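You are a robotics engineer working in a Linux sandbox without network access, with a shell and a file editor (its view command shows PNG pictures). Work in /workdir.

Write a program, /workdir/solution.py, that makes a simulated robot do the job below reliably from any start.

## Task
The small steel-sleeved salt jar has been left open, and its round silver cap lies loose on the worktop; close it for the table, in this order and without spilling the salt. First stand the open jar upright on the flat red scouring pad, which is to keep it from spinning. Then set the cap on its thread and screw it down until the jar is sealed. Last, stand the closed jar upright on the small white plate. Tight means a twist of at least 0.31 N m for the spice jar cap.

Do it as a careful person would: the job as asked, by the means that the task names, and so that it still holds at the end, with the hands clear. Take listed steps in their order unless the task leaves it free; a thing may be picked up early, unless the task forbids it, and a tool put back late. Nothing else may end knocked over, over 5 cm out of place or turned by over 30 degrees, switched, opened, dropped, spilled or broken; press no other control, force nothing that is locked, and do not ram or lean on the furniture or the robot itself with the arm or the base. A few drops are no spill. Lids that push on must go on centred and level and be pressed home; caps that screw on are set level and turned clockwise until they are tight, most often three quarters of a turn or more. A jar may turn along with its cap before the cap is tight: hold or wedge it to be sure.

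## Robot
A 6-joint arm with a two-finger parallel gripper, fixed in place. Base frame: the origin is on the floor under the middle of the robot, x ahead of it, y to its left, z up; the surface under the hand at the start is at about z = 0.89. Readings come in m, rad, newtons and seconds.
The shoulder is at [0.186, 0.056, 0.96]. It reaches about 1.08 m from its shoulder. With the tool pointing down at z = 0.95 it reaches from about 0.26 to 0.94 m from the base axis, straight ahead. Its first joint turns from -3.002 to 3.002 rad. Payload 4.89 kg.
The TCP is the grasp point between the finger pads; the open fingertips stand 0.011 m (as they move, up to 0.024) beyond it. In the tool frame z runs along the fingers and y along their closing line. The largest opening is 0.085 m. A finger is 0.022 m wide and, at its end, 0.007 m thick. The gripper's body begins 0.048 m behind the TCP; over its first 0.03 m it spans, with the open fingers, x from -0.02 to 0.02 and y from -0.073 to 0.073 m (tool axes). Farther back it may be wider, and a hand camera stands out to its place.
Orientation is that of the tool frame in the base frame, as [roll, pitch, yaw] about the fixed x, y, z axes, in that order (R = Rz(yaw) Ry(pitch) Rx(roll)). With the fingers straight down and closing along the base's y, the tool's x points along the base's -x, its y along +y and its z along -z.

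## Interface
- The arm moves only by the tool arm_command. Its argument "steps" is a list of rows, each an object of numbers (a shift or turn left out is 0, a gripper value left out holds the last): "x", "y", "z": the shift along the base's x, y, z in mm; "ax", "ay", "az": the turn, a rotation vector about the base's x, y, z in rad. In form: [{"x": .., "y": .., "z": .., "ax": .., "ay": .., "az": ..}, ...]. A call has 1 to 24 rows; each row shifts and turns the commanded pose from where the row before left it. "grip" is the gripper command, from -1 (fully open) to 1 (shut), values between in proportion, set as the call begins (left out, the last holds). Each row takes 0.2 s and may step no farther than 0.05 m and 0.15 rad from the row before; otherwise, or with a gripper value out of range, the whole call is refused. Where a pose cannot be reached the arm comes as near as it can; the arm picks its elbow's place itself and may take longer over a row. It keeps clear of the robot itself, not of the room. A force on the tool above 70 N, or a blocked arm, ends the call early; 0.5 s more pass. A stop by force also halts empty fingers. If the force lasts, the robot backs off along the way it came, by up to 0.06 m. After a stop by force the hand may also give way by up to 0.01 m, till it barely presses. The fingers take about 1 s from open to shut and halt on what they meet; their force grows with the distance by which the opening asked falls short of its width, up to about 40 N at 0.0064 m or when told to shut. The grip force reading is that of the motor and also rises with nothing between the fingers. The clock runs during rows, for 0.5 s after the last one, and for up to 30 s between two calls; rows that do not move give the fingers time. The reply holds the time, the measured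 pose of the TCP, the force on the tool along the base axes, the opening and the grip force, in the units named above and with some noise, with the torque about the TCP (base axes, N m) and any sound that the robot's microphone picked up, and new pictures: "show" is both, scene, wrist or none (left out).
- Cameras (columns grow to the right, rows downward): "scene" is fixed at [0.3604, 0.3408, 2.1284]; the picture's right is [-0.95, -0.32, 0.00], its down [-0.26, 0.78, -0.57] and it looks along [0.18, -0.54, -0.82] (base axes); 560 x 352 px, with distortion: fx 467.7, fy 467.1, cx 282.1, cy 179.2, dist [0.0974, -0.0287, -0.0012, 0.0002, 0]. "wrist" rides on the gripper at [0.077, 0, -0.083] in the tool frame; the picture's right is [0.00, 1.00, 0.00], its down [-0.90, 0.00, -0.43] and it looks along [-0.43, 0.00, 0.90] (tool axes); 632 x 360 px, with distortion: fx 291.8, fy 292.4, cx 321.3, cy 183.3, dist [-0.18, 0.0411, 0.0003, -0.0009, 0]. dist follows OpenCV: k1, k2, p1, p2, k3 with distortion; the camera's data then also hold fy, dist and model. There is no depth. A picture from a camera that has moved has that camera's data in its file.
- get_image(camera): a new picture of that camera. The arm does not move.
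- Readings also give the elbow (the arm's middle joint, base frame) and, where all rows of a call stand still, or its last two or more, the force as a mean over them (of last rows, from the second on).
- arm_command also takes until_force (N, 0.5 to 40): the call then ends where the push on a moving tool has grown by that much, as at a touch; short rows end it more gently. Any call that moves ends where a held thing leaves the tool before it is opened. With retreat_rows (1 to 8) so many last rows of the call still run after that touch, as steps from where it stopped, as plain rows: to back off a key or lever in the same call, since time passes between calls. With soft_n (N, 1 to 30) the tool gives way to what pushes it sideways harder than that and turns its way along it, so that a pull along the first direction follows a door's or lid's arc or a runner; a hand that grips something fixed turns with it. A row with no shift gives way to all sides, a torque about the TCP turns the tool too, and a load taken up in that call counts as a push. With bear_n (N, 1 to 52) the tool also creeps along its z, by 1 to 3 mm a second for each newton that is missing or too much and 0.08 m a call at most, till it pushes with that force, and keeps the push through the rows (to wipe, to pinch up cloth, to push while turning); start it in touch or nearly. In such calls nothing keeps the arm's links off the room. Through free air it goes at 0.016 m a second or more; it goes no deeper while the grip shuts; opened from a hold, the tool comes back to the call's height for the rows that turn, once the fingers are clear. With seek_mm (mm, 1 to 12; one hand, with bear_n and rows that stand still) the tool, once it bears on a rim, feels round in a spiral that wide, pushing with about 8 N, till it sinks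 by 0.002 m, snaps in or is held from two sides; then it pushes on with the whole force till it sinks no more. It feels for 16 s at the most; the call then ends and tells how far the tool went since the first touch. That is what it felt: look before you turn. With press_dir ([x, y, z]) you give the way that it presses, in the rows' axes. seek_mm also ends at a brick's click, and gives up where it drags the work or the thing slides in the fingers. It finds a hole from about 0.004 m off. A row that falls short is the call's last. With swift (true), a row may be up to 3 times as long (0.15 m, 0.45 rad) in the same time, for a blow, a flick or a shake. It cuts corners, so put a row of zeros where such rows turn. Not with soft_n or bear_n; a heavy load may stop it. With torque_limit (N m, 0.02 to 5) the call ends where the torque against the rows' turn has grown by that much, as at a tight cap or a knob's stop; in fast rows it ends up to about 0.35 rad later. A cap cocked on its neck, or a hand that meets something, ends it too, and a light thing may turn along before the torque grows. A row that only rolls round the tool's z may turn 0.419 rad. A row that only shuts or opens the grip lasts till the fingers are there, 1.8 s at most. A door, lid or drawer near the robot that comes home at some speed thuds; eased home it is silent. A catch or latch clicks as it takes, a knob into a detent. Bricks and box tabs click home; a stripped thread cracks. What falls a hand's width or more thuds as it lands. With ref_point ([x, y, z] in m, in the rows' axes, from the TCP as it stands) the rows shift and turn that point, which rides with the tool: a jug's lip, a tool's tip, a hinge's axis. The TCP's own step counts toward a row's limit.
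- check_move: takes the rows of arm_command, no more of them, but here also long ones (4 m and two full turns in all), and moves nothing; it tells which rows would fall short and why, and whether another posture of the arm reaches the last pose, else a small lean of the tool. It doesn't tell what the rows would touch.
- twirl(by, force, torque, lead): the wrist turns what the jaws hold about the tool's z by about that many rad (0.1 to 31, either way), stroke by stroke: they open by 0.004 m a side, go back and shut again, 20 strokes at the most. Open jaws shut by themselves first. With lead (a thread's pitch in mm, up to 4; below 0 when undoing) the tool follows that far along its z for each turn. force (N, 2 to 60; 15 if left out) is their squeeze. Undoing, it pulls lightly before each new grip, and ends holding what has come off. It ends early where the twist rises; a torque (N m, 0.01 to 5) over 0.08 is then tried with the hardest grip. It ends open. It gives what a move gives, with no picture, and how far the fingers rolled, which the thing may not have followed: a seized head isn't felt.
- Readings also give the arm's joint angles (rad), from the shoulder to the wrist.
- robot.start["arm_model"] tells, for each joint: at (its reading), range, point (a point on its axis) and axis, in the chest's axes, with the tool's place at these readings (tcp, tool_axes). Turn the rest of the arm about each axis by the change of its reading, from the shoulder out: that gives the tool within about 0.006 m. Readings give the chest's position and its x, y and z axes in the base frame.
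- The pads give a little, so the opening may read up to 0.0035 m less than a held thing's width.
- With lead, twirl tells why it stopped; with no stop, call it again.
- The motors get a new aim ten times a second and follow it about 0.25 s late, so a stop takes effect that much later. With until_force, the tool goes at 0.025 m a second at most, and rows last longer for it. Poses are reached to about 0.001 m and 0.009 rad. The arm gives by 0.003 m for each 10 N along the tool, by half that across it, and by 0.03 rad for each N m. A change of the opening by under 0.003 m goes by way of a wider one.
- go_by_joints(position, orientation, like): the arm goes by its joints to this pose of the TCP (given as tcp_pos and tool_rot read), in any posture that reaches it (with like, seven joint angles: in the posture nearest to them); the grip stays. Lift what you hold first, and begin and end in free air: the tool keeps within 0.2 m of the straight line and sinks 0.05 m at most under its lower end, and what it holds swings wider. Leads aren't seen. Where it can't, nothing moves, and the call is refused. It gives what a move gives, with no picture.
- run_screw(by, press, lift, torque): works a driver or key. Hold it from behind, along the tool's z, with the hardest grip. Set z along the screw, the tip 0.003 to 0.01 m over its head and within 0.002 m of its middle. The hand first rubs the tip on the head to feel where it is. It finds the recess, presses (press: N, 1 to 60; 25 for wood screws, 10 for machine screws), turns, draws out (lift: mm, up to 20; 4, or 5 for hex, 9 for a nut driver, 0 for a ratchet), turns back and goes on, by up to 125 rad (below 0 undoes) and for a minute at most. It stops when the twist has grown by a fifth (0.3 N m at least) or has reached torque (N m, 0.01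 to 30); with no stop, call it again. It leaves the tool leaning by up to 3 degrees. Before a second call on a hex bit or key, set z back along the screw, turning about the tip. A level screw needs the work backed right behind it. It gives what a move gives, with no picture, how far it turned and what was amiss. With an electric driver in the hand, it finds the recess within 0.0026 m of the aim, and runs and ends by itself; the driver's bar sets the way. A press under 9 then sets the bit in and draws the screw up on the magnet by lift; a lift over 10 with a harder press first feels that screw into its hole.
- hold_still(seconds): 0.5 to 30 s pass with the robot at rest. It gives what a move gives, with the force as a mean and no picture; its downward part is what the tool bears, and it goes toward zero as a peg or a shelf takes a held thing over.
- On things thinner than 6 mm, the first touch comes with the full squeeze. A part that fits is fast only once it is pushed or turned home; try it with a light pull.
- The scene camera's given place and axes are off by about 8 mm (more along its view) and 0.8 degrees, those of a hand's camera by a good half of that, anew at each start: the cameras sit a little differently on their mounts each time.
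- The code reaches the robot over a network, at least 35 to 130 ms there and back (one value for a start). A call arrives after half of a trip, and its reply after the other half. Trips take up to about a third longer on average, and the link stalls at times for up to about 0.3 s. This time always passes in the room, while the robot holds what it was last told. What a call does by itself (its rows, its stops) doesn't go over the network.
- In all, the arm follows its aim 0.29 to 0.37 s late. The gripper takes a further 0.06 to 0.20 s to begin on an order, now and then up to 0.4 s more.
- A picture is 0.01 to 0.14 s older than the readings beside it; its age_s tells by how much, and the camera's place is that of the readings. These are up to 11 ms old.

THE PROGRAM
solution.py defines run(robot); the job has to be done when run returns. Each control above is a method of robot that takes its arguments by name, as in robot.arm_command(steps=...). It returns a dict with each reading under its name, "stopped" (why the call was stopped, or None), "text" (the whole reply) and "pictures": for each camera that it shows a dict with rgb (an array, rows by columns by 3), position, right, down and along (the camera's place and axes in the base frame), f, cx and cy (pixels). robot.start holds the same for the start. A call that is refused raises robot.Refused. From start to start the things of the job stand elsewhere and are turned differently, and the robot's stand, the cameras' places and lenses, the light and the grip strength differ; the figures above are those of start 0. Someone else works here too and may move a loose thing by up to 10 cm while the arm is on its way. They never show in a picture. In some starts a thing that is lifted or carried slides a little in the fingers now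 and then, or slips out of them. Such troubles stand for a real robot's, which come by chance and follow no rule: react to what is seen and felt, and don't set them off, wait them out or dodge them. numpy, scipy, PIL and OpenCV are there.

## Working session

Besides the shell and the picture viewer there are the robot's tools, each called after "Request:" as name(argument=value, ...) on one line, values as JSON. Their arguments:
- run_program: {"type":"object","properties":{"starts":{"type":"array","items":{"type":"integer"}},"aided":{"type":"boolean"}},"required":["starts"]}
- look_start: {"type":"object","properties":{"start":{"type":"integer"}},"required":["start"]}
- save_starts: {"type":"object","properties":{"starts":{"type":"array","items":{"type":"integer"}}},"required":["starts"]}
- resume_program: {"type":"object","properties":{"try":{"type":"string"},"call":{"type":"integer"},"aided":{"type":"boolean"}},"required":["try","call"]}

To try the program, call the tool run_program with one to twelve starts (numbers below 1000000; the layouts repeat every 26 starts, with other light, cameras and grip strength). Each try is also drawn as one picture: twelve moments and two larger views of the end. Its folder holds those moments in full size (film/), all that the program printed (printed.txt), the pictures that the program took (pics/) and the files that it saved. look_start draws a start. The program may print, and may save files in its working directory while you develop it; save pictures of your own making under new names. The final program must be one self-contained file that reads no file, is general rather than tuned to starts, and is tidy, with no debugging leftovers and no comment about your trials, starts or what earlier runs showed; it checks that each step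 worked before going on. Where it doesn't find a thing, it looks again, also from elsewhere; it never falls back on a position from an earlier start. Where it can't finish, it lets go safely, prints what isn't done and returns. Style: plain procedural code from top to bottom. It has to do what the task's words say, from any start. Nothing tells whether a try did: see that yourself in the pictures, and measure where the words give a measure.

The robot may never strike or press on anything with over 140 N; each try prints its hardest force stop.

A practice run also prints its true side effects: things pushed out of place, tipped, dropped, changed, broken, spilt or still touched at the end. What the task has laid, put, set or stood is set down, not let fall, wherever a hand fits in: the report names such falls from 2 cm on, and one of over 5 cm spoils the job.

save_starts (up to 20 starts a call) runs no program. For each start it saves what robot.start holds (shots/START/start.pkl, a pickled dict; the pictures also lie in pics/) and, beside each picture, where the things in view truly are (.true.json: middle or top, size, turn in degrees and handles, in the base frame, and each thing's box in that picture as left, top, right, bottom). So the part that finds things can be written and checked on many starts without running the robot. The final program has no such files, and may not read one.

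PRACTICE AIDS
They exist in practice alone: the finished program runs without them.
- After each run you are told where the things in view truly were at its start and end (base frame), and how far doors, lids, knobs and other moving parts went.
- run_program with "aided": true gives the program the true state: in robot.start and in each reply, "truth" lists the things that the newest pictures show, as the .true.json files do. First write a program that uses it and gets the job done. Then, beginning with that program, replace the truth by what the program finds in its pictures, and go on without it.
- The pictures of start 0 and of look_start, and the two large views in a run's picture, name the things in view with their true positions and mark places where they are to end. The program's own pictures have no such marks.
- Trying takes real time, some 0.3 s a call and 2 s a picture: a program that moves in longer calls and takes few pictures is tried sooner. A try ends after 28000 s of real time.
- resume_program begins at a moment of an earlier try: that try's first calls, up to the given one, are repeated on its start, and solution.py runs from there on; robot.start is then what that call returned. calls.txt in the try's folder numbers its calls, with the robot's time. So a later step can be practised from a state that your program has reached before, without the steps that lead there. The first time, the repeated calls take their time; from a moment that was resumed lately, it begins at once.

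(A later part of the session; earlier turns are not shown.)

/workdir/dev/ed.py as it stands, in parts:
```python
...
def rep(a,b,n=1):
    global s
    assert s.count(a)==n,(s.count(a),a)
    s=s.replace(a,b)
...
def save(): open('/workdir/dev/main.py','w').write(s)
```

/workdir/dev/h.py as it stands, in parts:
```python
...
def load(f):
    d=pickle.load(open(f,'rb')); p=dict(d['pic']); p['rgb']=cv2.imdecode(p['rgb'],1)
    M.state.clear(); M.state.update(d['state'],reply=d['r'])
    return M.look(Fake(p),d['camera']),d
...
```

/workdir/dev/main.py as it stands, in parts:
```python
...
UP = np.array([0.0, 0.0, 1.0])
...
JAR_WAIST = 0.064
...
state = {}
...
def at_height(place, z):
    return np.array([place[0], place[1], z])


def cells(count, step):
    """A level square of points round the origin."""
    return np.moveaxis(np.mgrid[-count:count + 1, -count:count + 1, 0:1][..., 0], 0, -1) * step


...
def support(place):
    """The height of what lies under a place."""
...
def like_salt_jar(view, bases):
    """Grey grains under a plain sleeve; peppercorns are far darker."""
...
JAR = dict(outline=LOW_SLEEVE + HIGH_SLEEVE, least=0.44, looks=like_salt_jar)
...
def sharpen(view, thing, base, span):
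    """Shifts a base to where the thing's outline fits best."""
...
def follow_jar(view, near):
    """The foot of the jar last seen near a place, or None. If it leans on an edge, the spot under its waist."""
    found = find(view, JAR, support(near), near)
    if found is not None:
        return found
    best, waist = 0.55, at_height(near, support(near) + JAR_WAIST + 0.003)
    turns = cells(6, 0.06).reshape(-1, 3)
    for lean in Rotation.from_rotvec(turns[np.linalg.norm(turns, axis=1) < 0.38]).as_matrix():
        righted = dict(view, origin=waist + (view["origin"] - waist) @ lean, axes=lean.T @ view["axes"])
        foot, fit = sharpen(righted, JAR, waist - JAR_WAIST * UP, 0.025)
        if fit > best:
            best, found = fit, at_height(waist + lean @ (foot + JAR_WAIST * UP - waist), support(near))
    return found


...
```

```bash
cd /workdir; sed -n 420,860p dev/main.py
```

```text
    plan, votes = cells(100, 0.002), 1.2 * view["red"] - 0.2 * view["clear"]
    votes = np.minimum(*(sample(votes, project(view, plan + at_height(near, z)))
                         for z in (WORKTOP + 0.002, PAD_TOP - 0.002)))
    yaws = near[2] + np.arange(0, np.pi, np.pi / 36)
    shapes = [np.all(np.abs(cells(46, 0.002) @ frame(yaw))[..., :2] < PAD_HALF, -1) for yaw in yaws]
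    fits = np.array([cv2.filter2D(votes, -1, np.float32(shape / shape.sum())) for shape in shapes])
    turn, row, column = np.unravel_index(fits.argmax(), fits.shape)
    if fits.max() < 0.25:
        return None
    return near if fits[0, 100, 100] > fits.max() - 0.04 else at_height(near + plan[row, column], yaws[turn])


def pad_border(view):
    """Lines of sight to the border of the largest red patch, where nothing cuts it off."""
    patches = cv2.findContours(view["red"], cv2.RETR_EXTERNAL, cv2.CHAIN_APPROX_NONE)[0]
    border = max(patches, key=len)[:, 0]
    return rays(view, border[cv2.erode(view["clear"], np.ones((5, 5)))[border[:, 1], border[:, 0]] > 0][::2])


def border_misfit(view, border, pad):
    """By how many pixels lines of sight pass outside the pad, a box with rounded corners."""
    gaps = []
    for z in (WORKTOP + 0.002, PAD_TOP - 0.002):
        out = np.abs((on_level(view, border, z) - pad) @ frame(pad[2]))[:, :2] - PAD_HALF + 0.007
        gaps.append(np.linalg.norm(np.maximum(out, 0), axis=1) + np.minimum(out.max(1), 0) - 0.007)
    return np.min(gaps, 0) * view["f"] / (view["origin"][2] - WORKTOP)


def find_front_edge(view):
    """The direction into the worktop and the distance of its front edge from the origin, or None."""
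    best = (0, None)
    distances, along = np.arange(0.1, 0.6, 0.005), np.arange(-0.7, 0.7, 0.01)
    for inward in np.arange(-1.7, 1.7, 0.02):
        line = distances[:, None, None] * flat(inward) + along[:, None] * flat(inward + np.pi / 2) + WORKTOP * UP
        inside, outside = (project(view, line + side * 0.006 * flat(inward)) for side in (1, -1))
        lengths = 0.01 * np.sum(sample(view["pale"], inside) * sample(view["clear"] - view["pale"], outside), 1)
        if lengths.max() > best[0]:
            best = (lengths.max(), (inward, distances[lengths.argmax()]))
    return best[1] if best[0] > 0.35 else None


def clear_heading(view, jar):
    """The heading at which the fingers pass the dark things that stand beside the jar."""
    plan = cells(30, 0.004)
    pixels = project(view, jar + plan + 0.012 * UP)
    dark = (sample(blur(view["grey"], 2), pixels) < 0.26 * view["white"]) & (sample(view["clear"], pixels) > 0.9)
    others = np.r_[plan[dark & (np.linalg.norm(plan, axis=-1) > 0.04)], [UP]]
    hand = np.array([(ahead, side * width, 0) for side in (-1, 1)
                     for ahead, width in ((0.012, 0.038), (-0.012, 0.044), (-0.027, 0.062), (-0.05, 0.066))])
    headings = slant_heading(jar) + np.radians([-5, 0, -10, 5, -15, 10, -20, 15, -25, 20])
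    room = [np.linalg.norm(others[:, None] - hand @ frame(heading).T, axis=-1).min() for heading in headings]
    return headings[np.argmax(np.minimum(room, 0.014))]


# Looking about

def look_towards(robot, place):
    """Looks at a place from above, or from afar where the hand has no room over it."""
    rise(robot)
    heading = bearing(place)
    reach = np.clip(apart(place) - 0.02, 0.36, 0.52)
    dip = np.clip(np.radians(110) - np.arctan2(apart(place) - reach + 0.09, 0.29), np.radians(58), DOWN)
    move(robot, at_height(PIVOT + reach * flat(heading), 1.12), heading, dip, within=0.01)
    return look(robot)


def outlooks(robot, reaches):
    """Wrist pictures of one part of the worktop after another."""
    for reach in reaches:
        for turn in (0.0, -0.5, 0.5, -0.25, -0.9, 0.25, 0.9):
            yield look_towards(robot, PIVOT + reach * flat(state["inward"] + turn))


def locate(robot, name, finder, *guesses):
    """Finds a thing from nearby: where it is expected, where the scene camera sees it, or by a search."""
    def clues():
        yield from guesses
        yield finder(look(robot, "scene"), None)
        for view in outlooks(robot, (0.55, 0.8, 0.38)):
            yield finder(view, None)

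    for clue in clues():
        found = None if clue is None else finder(look_towards(robot, clue), clue)
        if found is not None:
            return found
    raise Stuck(f"the {name} wasn't found")


def find_worktop(robot):
    """Finds the front edge, which tells which way the wall lies and where the hand has headroom."""
    for turn in (0.0, -0.6, 0.6, -1.2, 1.2):
        move(robot, at_height(PIVOT + 0.37 * flat(turn), 1.19), turn, DOWN, within=0.01)
        edge = find_front_edge(look(robot))
        if edge is not None:
            state["inward"], state["front"] = edge
            return
    raise Stuck("the worktop's edge wasn't found")


def calibrate(robot):
    """Looks at the pad from several sides, and fits its pose together with the wrist camera's mount."""
    for _ in range(3):
        pad = locate(robot, "red pad", find_pad)
        over = pad * LEVEL - max(0.0, depth(pad) - FREE_DEPTH + 0.04) * flat(state["inward"])
        views = [look(robot)]
        for turn, back, z in ((1.3, 0.02, 1.08), (0.0, -0.01, 1.0), (-1.5, 0.02, 1.08)):
            heading = bearing(over) + turn
            move(robot, at_height(over - back * flat(heading), z), heading, DOWN, within=0.01)
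            views.append(look(robot))
        if any(find_pad(view, pad) is None for view in views):
            continue
        borders = [pad_border(view) for view in views]

        def misfits(x):
            return [border_misfit(remounted(view, x[3:9]), border, x[:3]) - x[9]
                    for view, border in zip(views, borders)]

        fit = least_squares(lambda x: np.concatenate(misfits(x) + [x[3:9] / 0.01]), np.r_[pad, np.zeros(7)],
                            loss="soft_l1", f_scale=0.5, x_scale=[1] * 9 + [100])
        if max(np.median(np.abs(part)) for part in misfits(fit.x)) < 1.0 and np.abs(fit.x[3:9]).max() < 0.03:
            state["pad"], state["mount"] = fit.x[:3], fit.x[3:9]
            return
    raise Stuck("the red pad couldn't be measured")


# Moving the jar

def sight_jar(robot):
    """Finds the upright jar from in front. Returns the heading to take it at."""
    def clues():
        yield state["jar"]
        for view in outlooks(robot, (0.9, 0.65, 0.45)):
            yield find(view, JAR, WORKTOP)

    for clue in clues():
        if clue is not None:
            rise(robot)
            heading = slant_heading(clue)
            back = np.clip(apart(clue) - 0.5, 0.12, 0.22)
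            move(robot, at_height(clue - back * flat(heading), 1.06), heading, np.radians(50), within=0.01)
            view = look(robot)
            jar = follow_jar(view, clue) if clue is state["jar"] else find(view, JAR, support(clue), clue)
            if jar is not None:
                state["jar"] = jar
                return clear_heading(view, jar)
    raise Stuck("the salt jar wasn't found standing upright")


def take_jar(robot, heading):
    """Grips the jar's waist from the side. Returns its foot's offset from the TCP, or None."""
    grip(robot, 0.061 if depth(state["jar"]) > 0.5 else 0.075)
    for back, height, step in ((0.1, 0.122, 0.04), (0.05, 0.074, 0.03), (0.008, JAR_WAIST, 0.012)):
        jar = at_height(state["jar"], support(state["jar"]))
        move(robot, jar - back * flat(heading) + height * UP, heading, SLANT, step, 0.002)
        found = follow_jar(look(robot), jar)
        if found is None:
            return None
        state["jar"] = found
        if apart(found, jar) > 0.005 + back / 5:
            return None
    grip(robot, 0)
    return offset_of(found) if holding() else None


def without_jar(view, foot):
    """The view with the held jar blanked out."""
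    rims = [foot + 0.028 * flat(angle) + height * UP for angle in np.arange(0, 6.3, 0.3) for height in (0, 0.09)]
    keep = cv2.fillConvexPoly(view["clear"].copy(), cv2.convexHull(np.int32(project(view, rims))), 0)
    return dict(view, clear=keep, edges=view["edges"] * keep[..., None], pale=view["pale"] * keep,
                red=view["red"] * keep)


def next_stop(foot, place):
    """A short step of the jar's foot towards a place, first away from the things along the wall."""
    way = (place - foot) * LEVEL if depth(foot) < 0.51 else (0.49 - depth(foot)) * flat(state["inward"])
    return foot + way / np.ceil(np.linalg.norm(way) / 0.07)


def carry(robot, offset, aim, height):
    """Carries the held jar, low and slowly, to where aim points, and sets it down. Returns where it is.

    aim takes a picture and returns the place for the jar's foot, and whether the picture showed it.
    A jar that has slipped is caught and stood on the next even spot. It is taken back if the place isn't seen.
    """
    gripped, home, unseen, going_back = offset, held_at(offset), 0, False
    move(robot, at_height(tcp(), height - offset[2]), step=0.006)
    if depth(home) > 0.5:
        move(robot, tcp() - 0.04 * flat(attitude()[0]), step=0.008, until_force=1.5)
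    for _ in range(40):
        if not holding():
            grip(robot, 0)
        if not holding():
            return held_at(offset)
        view = look(robot)
        offset = find_held(view, LOW_SLEEVE, offset, 0.04)
        foot = held_at(offset)
        place, seen = (home, True) if going_back else aim(without_jar(view, foot))
        unseen = 0 if seen else unseen + 1
        if apart(foot, place) < 0.005:
            if unseen < 2:
                break
            going_back = True
        elif offset[2] < gripped[2] - 0.016 and room_to_stand(foot):
            break
        elif foot[2] < height - 0.005:
            move(robot, at_height(tcp(), height - offset[2]), step=0.006)
        else:
            goal = at_height(next_stop(foot, place), height)
            heading = slant_heading(goal)
            if not move(robot, goal - frame(heading) @ offset, heading, step=0.008, until_force=1.5):
                height += 0.005
    move(robot, at_height(tcp(), min(tcp()[2], support(held_at(offset)) + 0.008 - offset[2])), step=0.006)
    lay_down(robot)
    return held_at(offset)


def stand_jar(robot, survey, aim, height, arrived):
    """Moves the jar till pictures show it upright where it belongs."""
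    for _ in range(9):
        survey(robot)
        heading = sight_jar(robot)
        if arrived(state["jar"]):
            return
        offset = take_jar(robot, heading)
        if offset is not None:
            state["jar"] = carry(robot, offset, aim, height)
        back_off(robot)
    raise Stuck("the jar couldn't be put in its place")


def survey_pad(robot):
    state["pad"] = locate(robot, "red pad", find_pad, state["pad"])


def aim_at_pad(view):
    """The pad's middle, or a spot nearer the front edge if the hand has no headroom there."""
    found = find_pad(view, state["pad"])
    if found is not None:
        state["pad"] = found
    pad = state["pad"]
    inward = flat(state["inward"]) @ frame(pad[2])
    farthest = np.r_[PAD_HALF - 0.032, 0] * np.clip(2 * inward, -1, 1)
    share = np.clip((depth(pad) - FREE_DEPTH) / (farthest @ inward), 0, 1)
    return at_height(pad - share * frame(pad[2]) @ farthest, PAD_TOP), found is not None


def on_pad(jar):
    pad = state["pad"]
    return np.all(np.abs((jar - pad) @ frame(pad[2]))[:2] < PAD_HALF - 0.024)


def find_plate(view, near):
    return find(view, PLATE, WORKTOP, near)


def survey_plate(robot):
    state["plate"] = locate(robot, "white plate", find_plate, state["plate"])


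def aim_at_plate(view):
    """The plate's middle. Its rim shows only from close by, and so faintly that a move needs better proof."""
    plate, found = state["plate"], None
    if apart(tcp(), plate) < 0.17:
        found = find(view, dict(PLATE, least=0.22), WORKTOP, plate)
    if found is not None and apart(found, plate) > 0.012:
        found = find(view, dict(PLATE, least=0.36), WORKTOP, plate)
    if found is not None:
        state["plate"] = found
    return at_height(state["plate"], PLATE_FLOOR), found is not None


def on_plate(jar):
    return apart(jar, state["plate"]) < 0.025


# The cap

def cap_level(place):
    """The height of what a cap would lie on at a place: the jar's mouth, the pad or the worktop."""
    jar = state["jar"]
    return jar[2] + JAR_HEIGHT + 0.001 if jar is not None and apart(place, jar) < 0.025 else support(place)


def find_cap(view, near):
    return find(view, CAP, WORKTOP if near is None else cap_level(near), near)


def capping_heading():
    """The heading to start turning at: along the wall, with the camera passing on the open side."""
    return min(state["inward"] + np.pi / 2, bearing(state["jar"]) + 2.3)


def take_cap(robot):
    """Grips the cap from above. Returns its foot's offset from the TCP, or None."""
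    jar = state["jar"]
    cap = state["cap"] = locate(robot, "cap", find_cap, state["cap"], jar)
    heading = bearing(jar, cap) if 0.025 < apart(cap, jar) < 0.19 else capping_heading()
    heading = bearing(cap) + np.clip(wrap(heading - bearing(cap) + 0.3) - 0.3, -2.9, 2.4)
    grip(robot, 0.066)
    for height in (0.16, 0.065):
        cap = at_height(cap, cap_level(cap))
        move(robot, cap + height * UP, heading, DOWN)
        found = find_cap(look(robot), cap)
        if found is None or apart(found, cap) > 0.015:
            return None
        cap = found
    move(robot, cap + 0.0235 * UP, heading, step=0.015, within=0.001, until_force=5)
    grip(robot, 0)
    return offset_of(cap) if holding() else None


def bring_cap(robot, offset):
    """Carries the held cap over the jar's mouth. Returns its offset then, or None.

    The cap is put back if the jar doesn't stand where it stood.
    """
    jar, home, home_heading, heading = state["jar"], tcp(), attitude()[0], capping_heading()
    over = jar[2] + JAR_HEIGHT + 0.016 - offset[2]
    beside = jar + min(0.17, apart(home, jar)) * flat(bearing(home, jar))
    for stop in (home + 0.02 * UP, at_height(beside, home[2] + 0.02), at_height(beside, over)):
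        if not move(robot, stop, step=0.025, within=0.006):
            return None
    for away, higher in ((0.052, 0), (0.06, 0.03)):
        if not move(robot, at_height(jar + away * flat(heading), over + higher), heading):
            return None
        view = look(robot)
        mouth = find(view, MOUTH, PAD_TOP, jar)
        if mouth is not None and apart(mouth, jar) < 0.012:
            state["jar"], offset = mouth, find_held(view, CAP["outline"], offset, 0.012)
            above = mouth + (JAR_HEIGHT + 0.011) * UP - frame(heading) @ offset
            arrived = (move(robot, at_height(above, tcp()[2]), heading, step=0.02)
                       and move(robot, above, heading, step=0.01, within=0.0012))
            return offset if arrived and holding() else None
    if move(robot, at_height(home, tcp()[2]), home_heading) and move(robot, home + 0.012 * UP, step=0.02):
        touch_down(robot, 0.02)
    return None


def start_thread(robot):
    """Fetches the cap, sets it on the jar and gives it half a turn. Returns True if it got that far."""
    offset = take_cap(robot)
    if offset is not None:
        offset = bring_cap(robot, offset)
    seated = offset is not None and touch_down(robot, 0.02) and holding()
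    if seated:
        middle = (frame(attitude()[0]) @ offset * LEVEL).tolist()
        command(robot, [{}] + [{"az": -0.135}] * 23, bear_n=8, torque_limit=0.3, ref_point=middle)
    elif holding():
        lay_down(robot)
    state["cap"] = tcp()
    grip(robot, 0.066)
    return seated


def press_and_turn(robot, turn, rows, torque):
    """Bears on the cap with the fingertips and turns it. Returns True if the twist rose to that torque."""
    start = tcp()[2]
    command(robot, [{}] * 5, bear_n=PRESS)
    if tcp()[2] < start - 0.005:
        return False
    stop = command(robot, [{"az": -turn}] * rows, bear_n=PRESS, torque_limit=torque)
    return "torque" in stop and tcp()[2] > start - 0.005


def tighten(robot):
    """Screws the cap down with the fingertips on its top, which presses the jar into the pad.

    Returns True once it is tight. A cap that resists from the first moment has missed its thread.
    """
    heading, turned = capping_heading() - 0.3, 0.0
    for _ in range(5):
        jar = state["jar"]
        move(robot, at_height(tcp(), jar[2] + 0.155), dip=DOWN, step=0.02)
        move(robot, jar + 0.155 * UP, heading)
        cap = find(look(robot), dict(CAP, looks=None), cap_level(jar), jar)
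        if cap is None or apart(cap, jar) > 0.02:
            return False
        grip(robot, 0.03)
        move(robot, cap + (CAP_HEIGHT + 0.03) * UP, heading, step=0.01, within=0.001)
        resists = touch_down(robot, 0.018, 4) and press_and_turn(robot, 0.1, 24, TIGHT)
        turned += heading - attitude()[0]
        tight = resists and turned > 0.5 and press_and_turn(robot, 0.03, 8, TIGHT - 0.02)
        if tcp()[2] < cap[2] + CAP_HEIGHT + 0.012:
            grip(robot, 0.066)
        if command(robot, [{"z": 12}] * 3):
            command(robot, [{"z": 12}] * 3)
        grip(robot, 0.066)
        if resists and turned <= 0.5:
            return False
        state["jar"] = at_height(tcp(), jar[2])
        if tight:
            return True
    raise Stuck("the cap didn't get tight")


# The job

def let_go(robot):
    """Stands what the hand holds on whatever is under it, and takes the hand away."""
    if holding():
        lay_down(robot)
    if state["dip"] < np.radians(45):
        back_off(robot)
    else:
        grip(robot, 0.066)
    rise(robot)


def run(robot):
    state.update(reply=robot.start, dip=DOWN, mount=np.zeros(6), inward=0.0, front=np.inf,
                 pad=None, plate=None, cap=None, jar=None)
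    steps = ["stand the jar on the pad", "screw the cap tight", "stand the jar on the plate"]
    done = 0
    try:
        find_worktop(robot)
        calibrate(robot)
        state["cap"] = locate(robot, "cap", find_cap)
        for _ in range(7):
            done = 0
            stand_jar(robot, survey_pad, aim_at_pad, WORKTOP + CAP_HEIGHT + 0.009, on_pad)
            done = 1
            if start_thread(robot) and tighten(robot):
                break
        else:
            raise Stuck("the cap couldn't be set on its thread")
        done, state["cap"] = 2, None
        stand_jar(robot, survey_plate, aim_at_plate, PLATE_RIM + 0.01, on_plate)
        print("The jar is closed and stands on the plate.")
    except (Stuck, robot.Refused) as trouble:
        print(f"Stopped, as {trouble}. Not done: {', '.join(steps[done:])}.")
    try:
        let_go(robot)
    except (Stuck, robot.Refused) as trouble:
        print(f"The hand couldn't be taken clear, as {trouble}.")
```

```bash
cd /workdir; grep -n "CASE\|sight_jar\|follow\|true\|find JAR" runs/032_start27/log.txt | head -90; cat dev/h.py; cat dev/x4.py; cat dev/build.sh
```

```text
38:188.4 sight_jar.m n6 | 0.4930 -0.2387 1.0604 | -0.500 0.873 | F -0.3 0.0 -0.5 Tz -0.04 w 0.0659 g 0.0 q7 -0.323 
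39:  pic 6 sight_jar wrist
40:     find JAR 0.6000 -0.2975 0.8990 fit 0.71
41:     follow_jar  0.6000 -0.2975 0.8990 
43:189.9 sight_jar.m n2 | 0.4943 -0.2391 1.0592 | -0.508 0.874 | F -0.1 -0.2 0.6 Tz 0.05 w 0.0659 g 0.0 q7 -0.311 
44:  pic 7 sight_jar wrist
45:     find JAR 0.5998 -0.2972 0.8990 fit 0.75
46:     follow_jar  0.5998 -0.2972 0.8990 
51:     find JAR 0.6016 -0.2984 0.8990 fit 0.85
52:     follow_jar  0.6016 -0.2984 0.8990 
55:     find JAR 0.5994 -0.2979 0.8990 fit 0.64
56:     follow_jar  0.5994 -0.2979 0.8990 
59:     find JAR 0.6007 -0.2983 0.8990 fit 0.70
60:     follow_jar  0.6007 -0.2983 0.8990 
104:236.3 sight_jar.m n5 | 0.4929 -0.2374 1.0602 | -0.506 0.875 | F -0.1 0.8 0.3 Tz 0.0 w 0.0658 g 0.1 q7 -0.316 
105:  pic 17 sight_jar wrist
106:     find JAR 0.5960 -0.2926 0.8990 fit 0.76
107:     follow_jar  0.5960 -0.2926 0.8990 
109:237.8 sight_jar.m n2 | 0.4901 -0.2353 1.0600 | -0.497 0.875 | F -0.4 -0.9 0.2 Tz 0.01 w 0.0658 g 0.1 q7 -0.328 
110:  pic 18 sight_jar wrist
111:     find JAR 0.5959 -0.2925 0.8990 fit 0.75
112:     follow_jar  0.5959 -0.2925 0.8990 
117:     find JAR 0.5962 -0.2929 0.8990 fit 0.83
118:     follow_jar  0.5962 -0.2929 0.8990 
121:     find JAR 0.5951 -0.2928 0.8990 fit 0.74
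122:     follow_jar  0.5951 -0.2928 0.8990 
125:     find JAR 0.5963 -0.2932 0.8990 fit 0.71
126:     follow_jar  0.5963 -0.2932 0.8990 
170:276.7 sight_jar.m n6 | 0.4934 -0.2383 1.0605 | -0.505 0.871 | F -0.6 0.0 -0.3 Tz 0.03 w 0.0662 g 0.0 q7 -0.314 
171:  pic 28 sight_jar wrist
172:     find JAR 0.5963 -0.2955 0.8990 fit 0.76
173:     follow_jar  0.5963 -0.2955 0.8990 
175:278.2 sight_jar.m n2 | 0.4913 -0.2382 1.0594 | -0.506 0.873 | F -0.8 -0.3 0.5 Tz 0.01 w 0.0662 g 0.1 q7 -0.319 
176:  pic 29 sight_jar wrist
177:     find JAR 0.5978 -0.2960 0.8990 fit 0.75
178:     follow_jar  0.5978 -0.2960 0.8990 
183:     find JAR 0.5975 -0.2958 0.8990 fit 0.85
184:     follow_jar  0.5975 -0.2958 0.8990 
187:     find JAR 0.5975 -0.2956 0.8990 fit 0.69
188:     follow_jar  0.5975 -0.2956 0.8990 
191:     find JAR 0.5974 -0.2957 0.8990 fit 0.71
192:     follow_jar  0.5974 -0.2957 0.8990 
230:314.8 sight_jar.m n6 | 0.4931 -0.2393 1.0603 | -0.502 0.876 | F -0.3 -0.3 -0.5 Tz 0.03 w 0.0668 g 0.1 q7 -0.321 
231:  pic 38 sight_jar wrist
232:     find JAR 0.5985 -0.2948 0.8990 fit 0.74
233:     follow_jar  0.5985 -0.2948 0.8990 
235:316.3 sight_jar.m n2 | 0.4934 -0.2376 1.0593 | -0.502 0.876 | F 0.9 -0.1 0.4 Tz 0.02 w 0.0668 g 0.0 q7 -0.318 
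236:  pic 39 sight_jar wrist
237:     find JAR 0.5980 -0.2946 0.8990 fit 0.77
238:     follow_jar  0.5980 -0.2946 0.8990 
243:     find JAR 0.5983 -0.2949 0.8990 fit 0.84
244:     follow_jar  0.5983 -0.2949 0.8990 
247:     find JAR 0.5979 -0.2949 0.8990 fit 0.72
248:     follow_jar  0.5979 -0.2949 0.8990 
251:     find JAR 0.5978 -0.2949 0.8990 fit 0.71
252:     follow_jar  0.5978 -0.2949 0.8990 
292:352.9 sight_jar.m n5 | 0.4931 -0.2384 1.0608 | -0.500 0.873 | F -0.6 -0.5 -0.4 Tz -0.02 w 0.0667 g 0.0 q7 -0.321 
293:  pic 48 sight_jar wrist
294:     find JAR 0.5987 -0.2941 0.8990 fit 0.78
295:     follow_jar  0.5987 -0.2941 0.8990 
297:354.4 sight_jar.m n2 | 0.4936 -0.2370 1.0595 | -0.499 0.875 | F 0.5 1.1 0.5 Tz -0.02 w 0.0667 g 0.0 q7 -0.318 
298:  pic 49 sight_jar wrist
299:     find JAR 0.5984 -0.2941 0.8990 fit 0.77
300:     follow_jar  0.5984 -0.2941 0.8990 
305:     find JAR 0.5991 -0.2945 0.8990 fit 0.85
306:     follow_jar  0.5991 -0.2945 0.8990 
309:     find JAR 0.5982 -0.2941 0.8990 fit 0.68
310:     follow_jar  0.5982 -0.2941 0.8990 
313:     find JAR 0.5989 -0.2945 0.8990 fit 0.71
314:     follow_jar  0.5989 -0.2945 0.8990 
338:382.9 sight_jar.m n6 | 0.5092 -0.2176 1.0602 | -0.448 0.871 | F -0.4 0.6 0.6 Tz -0.02 w 0.0654 g 0.3 q7 -0.318 
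339:  pic 56 sight_jar wrist
340:     find JAR None fit 0.43
341:     follow_jar  None 
344:     find JAR None fit 0.65
347:     find JAR None fit 0.76
350:     find JAR None fit 0.55
353:     find JAR None fit 0.53
356:     find JAR None fit 0.54
359:     find JAR None fit 0.61
362:     find JAR 0.7547 0.6829 0.8900 fit 0.49
363:414.8 sight_jar.m n8 | 0.5979 0.5291 1.0606 | 0.778 0.870 | F -0.9 -0.3 -0.6 Tz 0.04 w 0.0654 g 0.0 q7 -0.175 
364:  pic 64 sight_jar wrist
365:     find JAR None fit 0.48
368:     find JAR None fit 0.50
371:     find JAR None fit 0.52
374:     find JAR None fit 0.51
377:     find JAR None fit 0.60
380:     find JAR None fit 0.45
383:     find JAR None fit 0.61
import sys,glob,pickle,cv2,numpy as np,importlib
sys.path.insert(0,'/workdir/dev')
import main as M
class Fake:
    def __init__(s,p): s.p=p
    def get_image(s,camera): return {'pictures':{camera:s.p}}
def load(f):
    d=pickle.load(open(f,'rb')); p=dict(d['pic']); p['rgb']=cv2.imdecode(p['rgb'],1)
    M.state.clear(); M.state.update(d['state'],reply=d['r'])
    return M.look(Fake(p),d['camera']),d
def files(batches,*tags):
    out=[]
    for b in batches.split(','):
        for t in tags: out+=glob.glob(f'/workdir/runs/{b}/[0-9]*_{t}.pkl' if '_' in b else f'/workdir/runs/{b}_start*/[0-9]*_{t}.pkl')
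    return sorted(out)
def nm(f): return f.split('/')[-2].replace('_start','/')+'/'+f.split('/')[-1][:-4]
def peaks(view,thing,level,near=None,K=12,rad=0.14):
    height=np.median([p[1] for p in thing['outline']]); rows,cols=view['grey'].shape
    bases=M.on_level(view,M.rays(view,np.mgrid[0:cols:2,0:rows:2].reshape(2,-1).T),level+height)
    away=np.linalg.norm((bases-(M.PIVOT if near is None else near))*M.LEVEL,axis=1)
    bases=bases[(away<(1.05 if near is None else rad))&(bases[:,2]<level+height+1e-4)]-height*M.UP
    if not len(bases): return []
    fits=M.outline_fit(view,bases,thing['outline']); out=[]
    for _ in range(K):
        b=bases[fits.argmax()]
        if fits.max()<0.15: break
        fits[np.linalg.norm(bases-b,axis=1)<0.025]=0
        out.append(M.sharpen(view,thing,b,0.02*np.linalg.norm(b-view['origin'])))
    return out
def exp(robot):
    offset=np.array([0.005,0,-0.064]); pad=state['pad']
    for n,(axis,sign,e,z) in enumerate(CASES):
        if n:
            offset=take_jar(robot,sight_jar(robot)); pad=state['pad']
        d=frame(pad[2])[:,axis]; d=d*np.sign(d@[-0.3,-1,0])*sign
        goal=at_height(pad+d*(PAD_HALF[axis]+e),z); h=slant_heading(goal)
        move(robot,at_height(tcp(),z-offset[2]),step=0.006)
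        move(robot,goal-frame(h)@offset,h,step=0.008)
        grip(robot,0.0505)
        look(robot); a=TRUTH['jar']['tilt']
        grip(robot,0); offset=find_held(look(robot),LOW_SLEEVE,offset,0.04); b=TRUTH['jar']['tilt']
        print(n,axis,sign,e,'tilt',a,b,TRUTH['jar']['centre'],holding(),state['reply']['opening'],offset.round(4),flush=True)
        state['jar']=carry(robot,offset,aim_at_pad,0.914) if holding() else held_at(offset)
        back_off(robot)
        stand_jar(robot, survey_pad, aim_at_pad, 0.914, on_pad)
    print('ok')
cd /workdir/dev; cat main.py debug.py > ../solution.py
```

```bash
cd /workdir; sed -n 314,345p runs/032_start27/log.txt; cat runs/032_start27/printed.txt | tail; cat > /tmp/a.py <<'E'
import sys; sys.path.insert(0,'/workdir/dev')
from h import *
for f in ['/workdir/runs/032_start27/56_sight_jar.pkl']:
    v,d=load(f)
    print(d.keys(), M.state['jar'], M.state['pad'], M.support(M.state['jar']))
    print([ (t['name'],t) for t in d.get('truth',[])] if isinstance(d.get('truth'),list) else d.get('truth'))
    cv2.imwrite('/tmp/v.png',cv2.resize(v['rgb'][...,::-1],None,fx=2,fy=2))
E
python3 /tmp/a.py
```

```text
     follow_jar  0.5989 -0.2945 0.8990 
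364.8 take_jar.g n1 | 0.5921 -0.2889 0.9629 | -0.587 0.733 | F 0.8 -0.1 0.7 Tz 0.01 w 0.0475 g 27.7 q7 -0.133 
366.5 exp.m n5 | 0.5917 -0.2900 0.9837 | -0.587 0.735 | F -0.3 0.5 -1.6 Tz -0.01 w 0.0475 g 28.1 q7 -0.134 
369.9 exp.m n13 | 0.6807 -0.3010 0.9844 | -0.446 0.735 | F 0.5 -0.2 -1.9 Tz 0.0 w 0.0475 g 27.4 q7 -0.182 
371.6 exp.g n1 | 0.6807 -0.3010 0.9844 | -0.446 0.735 | F -0.7 0.0 -0.6 Tz 0.07 w 0.0509 g 0.4 q7 -0.182 
    T jar 0.696 -0.305 0.943 92.0 16
    T pad 0.597 -0.298 0.894 175.0 0
    T cap 0.711 -0.310 0.997 -171.0 16
  pic 53 exp wrist
373.8 exp.g n1 | 0.6803 -0.3007 0.9852 | -0.447 0.731 | F -1.0 0.3 2.8 Tz -0.02 w 0.0408 g 27.2 q7 -0.182 
    T jar 0.698 -0.310 0.943 98.0 18
    T pad 0.597 -0.298 0.895 175.0 0
    T cap 0.714 -0.317 0.996 -165.0 18
  pic 54 exp wrist
     find_held JAR 0.0088 -0.0000 -0.0639 fit 0.01
375.6 back_off.g n1 | 0.6804 -0.3008 0.9841 | -0.447 0.731 | F 0.2 -0.6 -0.2 Tz -0.01 w 0.0654 g 0.0 q7 -0.182 
377.0 back_off.m n3 | 0.6389 -0.2815 1.0096 | -0.447 0.737 | F 0.2 -0.8 0.8 Tz 0.0 w 0.0654 g 0.0 q7 -0.206 
378.4 back_off.m n3 | 0.6125 -0.2676 1.0602 | -0.446 0.735 | F -0.3 -0.8 -0.8 Tz -0.01 w 0.0654 g 0.1 q7 -0.218 
380.5 look_towards.m n7 | 0.5157 -0.2522 1.1191 | -0.507 1.353 | F 0.4 -0.2 0.2 Tz 0.03 w 0.0654 g 0.0 q7 -0.283 
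    T jar 0.695 -0.304 0.942 99.0 14
    T pad 0.597 -0.298 0.894 175.0 0
    T cap 0.709 -0.306 0.997 -165.0 14
  pic 55 look_towards wrist
     find_pad  0.5981 -0.2963 3.0515 
382.9 sight_jar.m n6 | 0.5092 -0.2176 1.0602 | -0.448 0.871 | F -0.4 0.6 0.6 Tz -0.02 w 0.0654 g 0.3 q7 -0.318 
  pic 56 sight_jar wrist
     find JAR None fit 0.43
     follow_jar  None 
386.5 look_towards.m n7 | 0.5796 0.0003 1.1211 | -0.002 1.011 | F -0.3 -0.9 0.1 Tz 0.02 w 0.0654 g 0.0 q7 -0.297 
  pic 57 look_towards wrist
     find JAR None fit 0.65
390.2 look_towards.m n8 | 0.5171 -0.2498 1.1187 | -0.499 1.016 | F -0.5 -0.6 -0.2 Tz 0.03 w 0.0654 g 0.1 q7 -0.3 
         ~~~^^^^^^^
  File "solution.py", line 925, in exp
    stand_jar(robot, survey_pad, aim_at_pad, 0.914, on_pad)
    ~~~~~~~~~^^^^^^^^^^^^^^^^^^^^^^^^^^^^^^^^^^^^^^^^^^^^^^
  File "solution.py", line 640, in stand_jar
    heading = sight_jar(robot)
  File "solution.py", line 565, in sight_jar
    raise Stuck("the salt jar wasn't found standing upright")
<run_path>.Stuck: the salt jar wasn't found standing upright

dict_keys(['pic', 'T', 'state', 'camera', 'r']) [ 0.68822559 -0.30450111  0.9213    ] [ 0.59809547 -0.29634211  3.05145632] 0.89
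None
```

View /tmp/v.png

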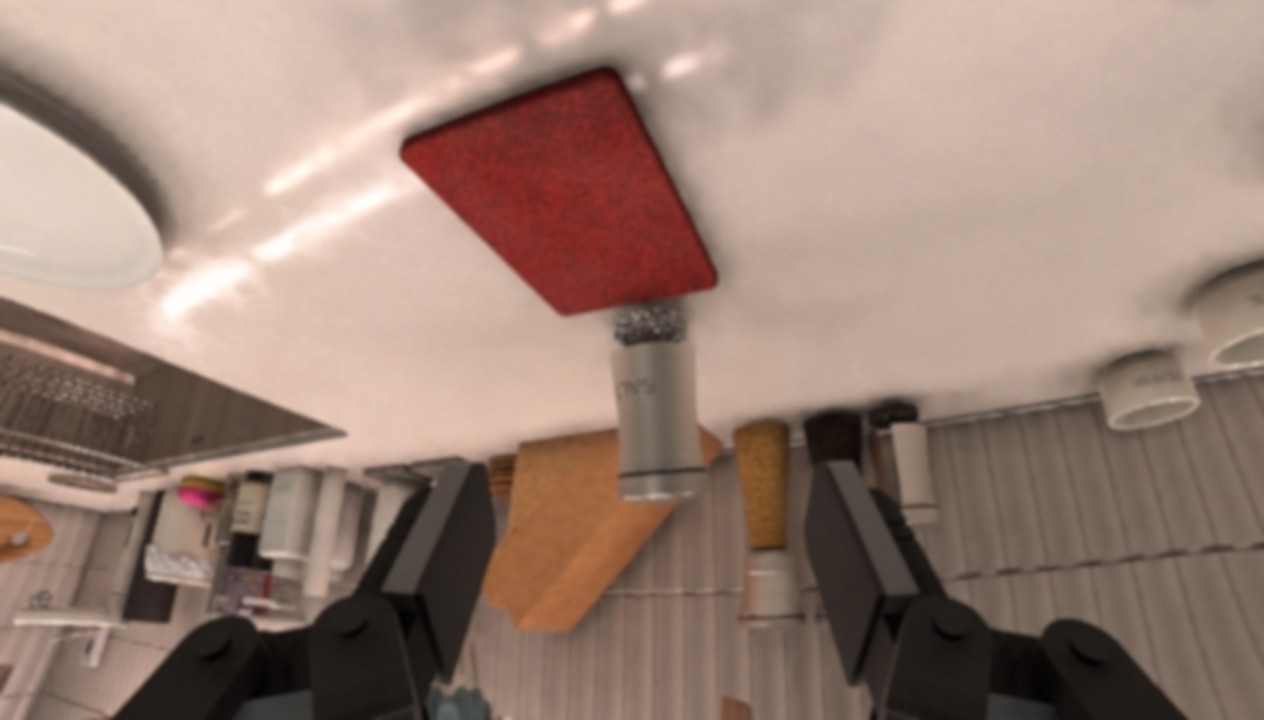

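```bash
cd /workdir; cat > /tmp/a.py <<'E'
import sys; sys.path.insert(0,'/workdir/dev')
from h import *
from main import *
v,d=load('/workdir/runs/032_start27/56_sight_jar.pkl')
near=M.state['jar']
print(d['T'])
for span in (0.025,0.04):
  waist = at_height(near, support(near) + JAR_WAIST + 0.003)
  turns = cells(6, 0.06).reshape(-1, 3)
  res=[]
  for t in turns[np.linalg.norm(turns, axis=1) < 0.38]:
    lean=Rotation.from_rotvec(t).as_matrix()
    righted = dict(v, origin=waist + (v["origin"] - waist) @ lean, axes=lean.T @ v["axes"])
    foot, fit = sharpen(righted, JAR, waist - JAR_WAIST * UP, span)
    res.append((fit,t.round(2),(waist + lean @ (foot + JAR_WAIST * UP - waist)).round(4), like_salt_jar(righted,foot[None])[0]))
  res.sort(key=lambda r:-r[0])
  for r in res[:8]: print(span,r)
E
python3 /tmp/a.py; cat dev/ln.py
```

```text
{'jar': {'name': 'rock salt jar', 'centre': [0.695, -0.304, 0.942], 'size': [0.052, 0.052, 0.096], 'yaw': 99.0, 'tilt': 14, 'foot_top_z': [0.888, 0.996]}, 'pad': {'name': 'scouring pad', 'centre': [0.597, -0.298, 0.894], 'size': [0.15, 0.1, 0.009], 'yaw': 175.0, 'tilt': 0, 'foot_top_z': [0.89, 0.899]}, 'plate': {'name': 'side plate', 'centre': [0.414, -0.532, 0.9], 'size': [0.18, 0.177, 0.02], 'yaw': -15.0, 'tilt': 0, 'foot_top_z': [0.89, 0.91]}, 'cap': {'name': 'spice jar cap', 'centre': [0.709, -0.306, 0.997], 'size': [0.05, 0.05, 0.015], 'yaw': -165.0, 'tilt': 14, 'foot_top_z': [0.982, 1.011]}, 'pcorn': {'name': 'peppercorn jar', 'centre': [0.933, -0.183, 0.938], 'size': [0.052, 0.052, 0.096], 'yaw': -90.0, 'tilt': 0, 'foot_top_z': [0.89, 0.986]}}
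0.025 (np.float32(0.5038097), array([0.06, 0.36, 0.  ]), array([ 0.7136, -0.3109,  0.947 ]), np.float32(1.0))
0.025 (np.float32(0.49867192), array([0.06, 0.3 , 0.  ]), array([ 0.7126, -0.3095,  0.9491]), np.float32(1.0))
0.025 (np.float32(0.49806562), array([0.06, 0.24, 0.  ]), array([ 0.7114, -0.3099,  0.951 ]), np.float32(1.0))
0.025 (np.float32(0.4957128), array([0.  , 0.18, 0.  ]), array([ 0.7101, -0.3095,  0.953 ]), np.float32(1.0))
0.025 (np.float32(0.4950903), array([0.  , 0.12, 0.  ]), array([ 0.7078, -0.3084,  0.9546]), np.float32(1.0))
0.025 (np.float32(0.4920365), array([0. , 0.3, 0. ]), array([ 0.7124, -0.3112,  0.9495]), np.float32(0.9145288))
0.025 (np.float32(0.49191794), array([0.  , 0.24, 0.  ]), array([ 0.7125, -0.3103,  0.9511]), np.float32(1.0))
0.025 (np.float32(0.47999948), array([0.06, 0.18, 0.  ]), array([ 0.7101, -0.3088,  0.9528]), np.float32(0.9097448))
0.04 (np.float32(0.5138308), array([0.06, 0.36, 0.  ]), array([ 0.7202, -0.3139,  0.9444]), np.float32(1.0))
0.04 (np.float32(0.50002396), array([0.06, 0.3 , 0.  ]), array([ 0.7153, -0.3122,  0.9481]), np.float32(1.0))
0.04 (np.float32(0.4981371), array([0.06, 0.24, 0.  ]), array([ 0.7119, -0.3101,  0.9508]), np.float32(1.0))
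0.04 (np.float32(0.4951384), array([0.  , 0.12, 0.  ]), array([ 0.7076, -0.3085,  0.9547]), np.float32(1.0))
0.04 (np.float32(0.49496758), array([0.  , 0.18, 0.  ]), array([ 0.7101, -0.3094,  0.953 ]), np.float32(1.0))
0.04 (np.float32(0.49223244), array([0. , 0.3, 0. ]), array([ 0.7124, -0.3112,  0.9495]), np.float32(0.8931153))
0.04 (np.float32(0.49153137), array([0.  , 0.24, 0.  ]), array([ 0.7124, -0.3103,  0.9511]), np.float32(1.0))
0.04 (np.float32(0.47999948), array([0.06, 0.18, 0.  ]), array([ 0.7101, -0.3088,  0.9528]), np.float32(0.9097448))
from h import *
from scipy.spatial.transform import Rotation
def cands(view,near):
    waist=M.at_height(near,0.958); turns=M.cells(6,0.06).reshape(-1,3); turns=turns[np.linalg.norm(turns,axis=1)<0.38]; out=[]
    for t,lean in zip(turns,Rotation.from_rotvec(turns).as_matrix()):
        r=dict(view,origin=waist+(view["origin"]-waist)@lean,axes=lean.T@view["axes"])
        foot,fit=M.sharpen(r,M.JAR,waist-0.064*M.UP,0.025)
        out.append((fit,M.like_salt_jar(r,foot[None])[0],M.even_under(waist+lean@(foot-waist)),waist+lean@(foot+0.064*M.UP-waist),t))
    return out
for f in sorted(files('029_start27','sight_jar','take_jar'))[:]:
    v,d=load(f); j=np.array(d['T']['jar']['centre']); c=np.array(d['T']['cap']['centre']); w=j+0.016*(c-j)/np.linalg.norm(c-j)
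    if d['T']['jar']['tilt']<3 or int(f.split('/')[-1][:2]) not in (4,5,6,7,33,34,38,47,55,57,58,59,60): continue
    C=cands(v,d['state']['jar']); s=nm(f)+f" t{d['T']['jar']['tilt']}"
    for key in (lambda c:c[0]*c[1]*(not c[2]),lambda c:c[0]):
        b=max(C,key=key); s+=f" | fit {b[0]:.2f} like {b[1]:.2f} even {int(b[2])} err {(1000*(b[3]-w))[:2].round()} {b[4][:2].round(2)}"
    print(s)
```

```bash
cd /workdir; cat dev/ed.py; cat dev/ln2.py; cat dev/mkexp.py; head -c 300 runs/032_start27/solution.py >/dev/null; grep -n "^CASES" runs/032_start27/solution.py; cat runs/032_start27/printed.txt | head
```

```text
s=open('/workdir/dev/main.py').read()
def rep(a,b,n=1):
    global s
    assert s.count(a)==n,(s.count(a),a)
    s=s.replace(a,b)
def block(start,end,new):
    global s
    assert s.count(start)==1,(s.count(start),start)
    i=s.index(start); j=s.index(end,i); s=s[:i]+new+s[j:]
def save(): open('/workdir/dev/main.py','w').write(s)
from h import *
# false alarms: ask for the jar at places where it isn't
rng=np.random.default_rng(0); n=k=0; _f=M.find; M.find=lambda *a:None
for f in files('021','sight_jar','take_jar')[::5]:
    v,d=load(f); j=np.array(d['T']['jar']['centre']); a=rng.uniform(0,6.3); near=M.at_height(j+0.08*M.flat(a),0.89)
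    r=M.follow_jar(v,near); n+=1
    if r is not None: k+=1; print(nm(f),(1000*(r-j))[:2].round(),r.round(3))
print(k,n)
import sys,pickle,numpy as np
d=pickle.load(open(sys.argv[1],'rb'))
st={k:(v.tolist() if isinstance(v,np.ndarray) else None if v is None else float(v)) for k,v in d['state'].items()}
src=open('/workdir/dev/main.py').read()+open('/workdir/dev/debug.py').read()
src+=f"\nST={st!r}\n"+open(sys.argv[2]).read()+'''
def run(robot):
    robot=Spy(robot); state.update({k:np.array(v) if isinstance(v,list) else v for k,v in ST.items()},reply=robot.start)
    try: exp(robot)
    except Exception: print(traceback.format_exc()[-1200:])
'''
open('/workdir/solution.py','w').write(src)
909:CASES=[(1,1,0.002,0.92),(0,1,0.006,0.92),(0,-1,0.006,0.92),(1,-1,0.008,0.92),(1,1,0.016,0.92),(0,-1,0.016,0.92),(0,1,0.016,0.92)]
0 1 1 0.002 tilt 0 0 [0.595, -0.351, 0.947] True 0.0479 [ 0.005  0.    -0.083]
1 0 1 0.006 tilt 2 1 [0.518, -0.288, 0.947] True 0.0483 [ 0.0097 -0.     -0.087 ]
2 0 -1 0.006 tilt 1 1 [0.678, -0.304, 0.946] True 0.0475 [ 0.0106  0.     -0.0874]
3 1 -1 0.008 tilt 0 0 [0.603, -0.238, 0.947] True 0.0483 [ 0.0075  0.     -0.0862]
4 1 1 0.016 tilt 4 2 [0.594, -0.362, 0.945] True 0.0482 [ 0.0083 -0.     -0.0866]
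5 0 -1 0.016 tilt 16 18 [0.698, -0.31, 0.943] False 0.0408 [ 0.0088 -0.     -0.0639]
Traceback (most recent call last):
  File "solution.py", line 930, in run
    try: exp(robot)
         ~~~^^^^^^^
```

```bash
cd /workdir/dev; cat > /tmp/e.py <<'E'
import sys; sys.path.insert(0,'/workdir/dev')
from ed import *
rep('''best, waist = 0.55, at_height(near, support(near) + JAR_WAIST + 0.003)''','''best, waist = JAR["least"], at_height(near, support(near) + JAR_WAIST + 0.003)''')
rep('''        if fit > best:
            best, found = fit, at_height(waist + lean''','''        score = fit * max(0.8, like_salt_jar(righted, foot[None])[0])
        if score > best:
            best, found = score, at_height(waist + lean''')
save()
E
python3 /tmp/e.py; time python3 ln2.py; cd ..; (echo 'CASES=[(0,-1,0.016,0.92),(0,1,0.016,0.92),(1,-1,0.016,0.92),(1,1,0.02,0.92),(0,-1,0.02,0.92),(0,1,0.02,0.92)]'; cat dev/x4.py) > /tmp/x.py; python3 dev/mkexp.py runs/021_start27/37_carry.pkl /tmp/x.py
```

```text
021/32/12_sight_jar [53. 42.] [ 0.989 -0.106  0.89 ]
021/42/12_sight_jar [-26. -89.] [ 0.868 -0.246  0.89 ]
2 25
real	0m54.490s
user	0m46.043s
sys	0m0.309s
```

Request:
resume_program(try="021_start27", call=104, aided=true)

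```text
start 27: the program ran to its end; ended at 271 s after 59 calls; force stops 0; side effects: shaker tipped; picture: runs/033_start27/film.png
truly, at the start (base frame, m): rock salt jar middle [0.907, -0.091, 0.938], turned 92.0 degrees; scouring pad middle [0.598, -0.296, 0.895], turned 175.0 degrees; side plate middle [0.414, -0.532, 0.9], turned -15.0 degrees
truly, at the end (base frame, m): rock salt jar middle [0.743, -0.327, 0.915], turned 72.0 degrees; scouring pad middle [0.591, -0.299, 0.895], turned 173.0 degrees; side plate middle [0.414, -0.532, 0.9], turned -15.0 degrees; cereal bowl middle [0.64, 0.27, 0.921], turned -90.0 degrees; kitchen scale middle [0.69, 0.46, 0.899], turned -90.0 degrees
truly, parts that move: sesame mill head turns from 0 (shut) to 360 (open) degrees: -0 at the start, -0 to -0 on the way, -0 at the end; pepper mill head turns from 0 (shut) to 360 (open) degrees: 0 at the start, 0 to 0 on the way, 0 at the end; kitchen scale tare button slides from 0 (shut) to 2 (open) mm: -0 at the start, -0 to -0 on the way, -0 at the end; strip light switch turns from -5 (shut) to 5 (open) degrees: 5 at the start, 5 to 5 on the way, 5 at the end; downlight switch turns from -5 (shut) to 5 (open) degrees: 5 at the start, 5 to 5 on the way, 5 at the end; kettle switch turns from 0 (shut) to 14 (open) degrees: 0 at the start, 0 to 0 on the way, 0 at the end; kettle lid turns from 0 (shut) to 82 (open) degrees: -0 at the start, -0 to -0 on the way, -0 at the end
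0 0 -1 0.016 tilt 91 91 [0.743, -0.327, 0.915] False 0.0 [ 0.005  0.    -0.064]
Traceback (most recent call last):
  File "solution.py", line 931, in run
    try: exp(robot)
         ~~~^^^^^^^
  File "solution.py", line 926, in exp
    stand_jar(robot, survey_pad, aim_at_pad, 0.914, on_pad)
    ~~~~~~~~~^^^^^^^^^^^^^^^^^^^^^^^^^^^^^^^^^^^^^^^^^^^^^^
  File "solution.py", line 641, in stand_jar
    heading = sight_jar(robot)
  File "solution.py", line 566, in sight_jar
    raise Stuck("the salt jar wasn't found standing upright")
<run_path>.Stuck: the salt jar wasn't found standing upright
```

```bash
cd /workdir; sh dev/build.sh; cat dev/debug.py; cat dev/sum.py
```

```text
# ---- development wrapper (not part of the final program)
import pickle, sys, time, traceback
def note(*a):
    with open('log.txt','a') as f: print(*a,file=f)
def r3(a,k=4): return None if a is None else ' '.join(f'{x:.{k}f}' for x in np.ravel(a))
TRUTH={}; COUNT=[0]
class Spy:
    def __init__(s,robot): s.robot=robot; s.Refused=robot.Refused; s.start=robot.start
    def truth(s,r):
        for t in r.get('truth') or []:
            n={'rock salt jar':'jar','scouring pad':'pad','side plate':'plate','spice jar cap':'cap','peppercorn jar':'pcorn'}.get(t['name'])
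            if n=='cap' and 'pcorn' in TRUTH and apart(t['centre'],TRUTH['pcorn']['centre'])<0.02: continue
            if n=='cap' and t['centre'][2]>0.98 and np.hypot(*t['centre'][:2])>0.92: continue
            if n:
                if n not in TRUTH or TRUTH[n]['centre']!=t['centre'] or TRUTH[n]['yaw']!=t['yaw']: note('    T',n,r3(t['centre'],3),t['yaw'],t['tilt'])
                TRUTH[n]=t
    def arm_command(s,steps,**o):
        r=s.robot.arm_command(steps=steps,**o); f=sys._getframe(2); who=f.f_code.co_name
        if who in('move','grip','touch_down'): who=f.f_back.f_code.co_name+'.'+who[0]
        heard=[l for l in r['text'].split('\n') if l.startswith('heard')]
        state['reply']=r
        note(f"{r['time_s']:.1f} {who} n{len(steps)} | {r3(r['tcp_pos'])} | {r3(attitude(),3)} | F {r3(r['ft_force'],1)} Tz {r['wrist_torque'][2]} w {r['opening']} g {r['grasp_force']} q7 {r['joint angles'][6]}",(r['stopped'] or '')[:70],*heard)
        return r
    def get_image(s,camera):
        r=s.robot.get_image(camera=camera); s.truth(r); COUNT[0]+=1; tag=sys._getframe(2).f_code.co_name
        p=dict(r['pictures'][camera]); p['rgb']=cv2.imencode('.png',p['rgb'])[1]
        pickle.dump(dict(pic=p,T=dict(TRUTH),state={k:v for k,v in state.items() if k!='reply'},camera=camera,r={k:v for k,v in state['reply'].items() if k not in('pictures','truth','text')}),open(f'{COUNT[0]:02d}_{tag}.pkl','wb'))
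        note('  pic',COUNT[0],tag,camera)
        return r
def traced(name):
    f=globals()[name]
    def g(*a,**k):
        out=f(*a,**k); kind=''
        if name=='find' and a[0].get('origin') is not None and sys._getframe(1).f_code.co_name=='follow_jar' and 'righted' in sys._getframe(1).f_locals:
            ALL.clear(); return out
        if name=='find_held': kind='JAR' if a[1] is LOW_SLEEVE else 'CAP'
        if name in('find','sharpen'): kind=[n for n in('JAR','MOUTH','CAP','PLATE') if globals()[n]['outline'] is a[1]['outline']][0]
        if name=='sharpen': ALL.append(out); return out
        if name=='find': LAST[0]=max([f for b,f in ALL if out is None or b is out]+[0])
        if name=='find_held': LAST[0]=outline_fit(a[0],held_at(out)[None],a[1])[0]
        ALL.clear()
        note('    ',name,kind,r3(out),f'fit {LAST[0]:.2f}' if kind else '')
        return out
    globals()[name]=g
LAST=[0]; ALL=[]
for _n in('find','sharpen','find_held','follow_jar','find_pad','find_front_edge','clear_heading'): traced(_n)
_run=run
def run(robot):
    try: _run(Spy(robot))
    except Exception: print(traceback.format_exc()[-1500:])
    note('mount',r3(state['mount']))
import sys,re,glob,numpy as np
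def w(a): return (a+180)%360-180
for d in sorted(glob.glob(f'/workdir/runs/{sys.argv[1]}_start*'),key=lambda s:int(s.split('start')[-1])):
    L=open(d+'/log.txt').read().split('\n'); T={}; ev=[]; ang=None; prev=None; pics=0; fits={}; last=0; tl={}
    for l in L:
        p=l.split()
        if not p: continue
        if p[0]=='T':
            v=[float(x) for x in p[2:7]]
            if p[1] in T and p[1] in('pad','plate','pcorn') and np.hypot(v[0]-T[p[1]][0],v[1]-T[p[1]][1])>0.006: ev.append(f'{p[1]} moved {1000*np.hypot(v[0]-T[p[1]][0],v[1]-T[p[1]][1]):.0f}mm@pic{pics+1}')
            if abs(v[4]-tl.get(p[1],0))>3: tl[p[1]]=v[4]; ev.append(f'{p[1]}-tilt{v[4]:.0f}@{pics+1}')
            T[p[1]]=v
        elif p[0]=='pic':
            pics=int(p[1]); tag=p[2]
            if 'cap' in T and 'jar' in T:
                rel=T['cap'][3]-T['jar'][3]
                if tag=='bring_cap': prev=rel; ang=0
                elif prev is not None:
                    dd=(prev-rel+20)%360-20; ang+=dd; prev=rel
        elif p[0] in('find','find_held'):
            k=(p[0][4:]+p[1]); f=float(p[-1]); none=p[2]=='None'
            fits.setdefault(k,[]).append(('x' if none else '')+f'{100*f:.0f}')
            if p[0]=='find_held' and p[1]=='JAR' and abs(float(p[4])+0.065-last)>0.004: last=float(p[4])+0.065; ev.append(f'slid{-1000*last:.0f}@{pics}')
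        elif p[0][0].isdigit():
            t=p[0]
            if p[1]=='take_jar.g' or p[1]=='take_cap.g':
                if float(l.split(' g ')[1].split()[0])>10: ev.append('G'+p[1][5]); last=0
            s=l.split('q7')[1].split(None,1)
            if len(s)>1:
                s=s[1]
                if 'changed by as much' in s and 'heard' not in s:
                    if p[1]=='carry.m': ev.append(f'touch@{pics}')
                    continue
                if 'torque grew' in s: ev.append('TQ'+re.search(r'row (\d+)',s).group(1)+(' heard' if 'heard' in s else '')); continue
                ev.append(f'[{t} {p[1]} {s[:60]}]')
    print(d.split('/')[-1],f't={t} pics={pics} ang={ang}',' '.join(ev))
    if len(sys.argv)>2: print('    ',' | '.join(k+' '+','.join(v) for k,v in fits.items()))
    pr=open(d+'/printed.txt').read().strip()
    if pr!='The jar is closed and stands on the plate.': print('    >>',pr[-600:])
```

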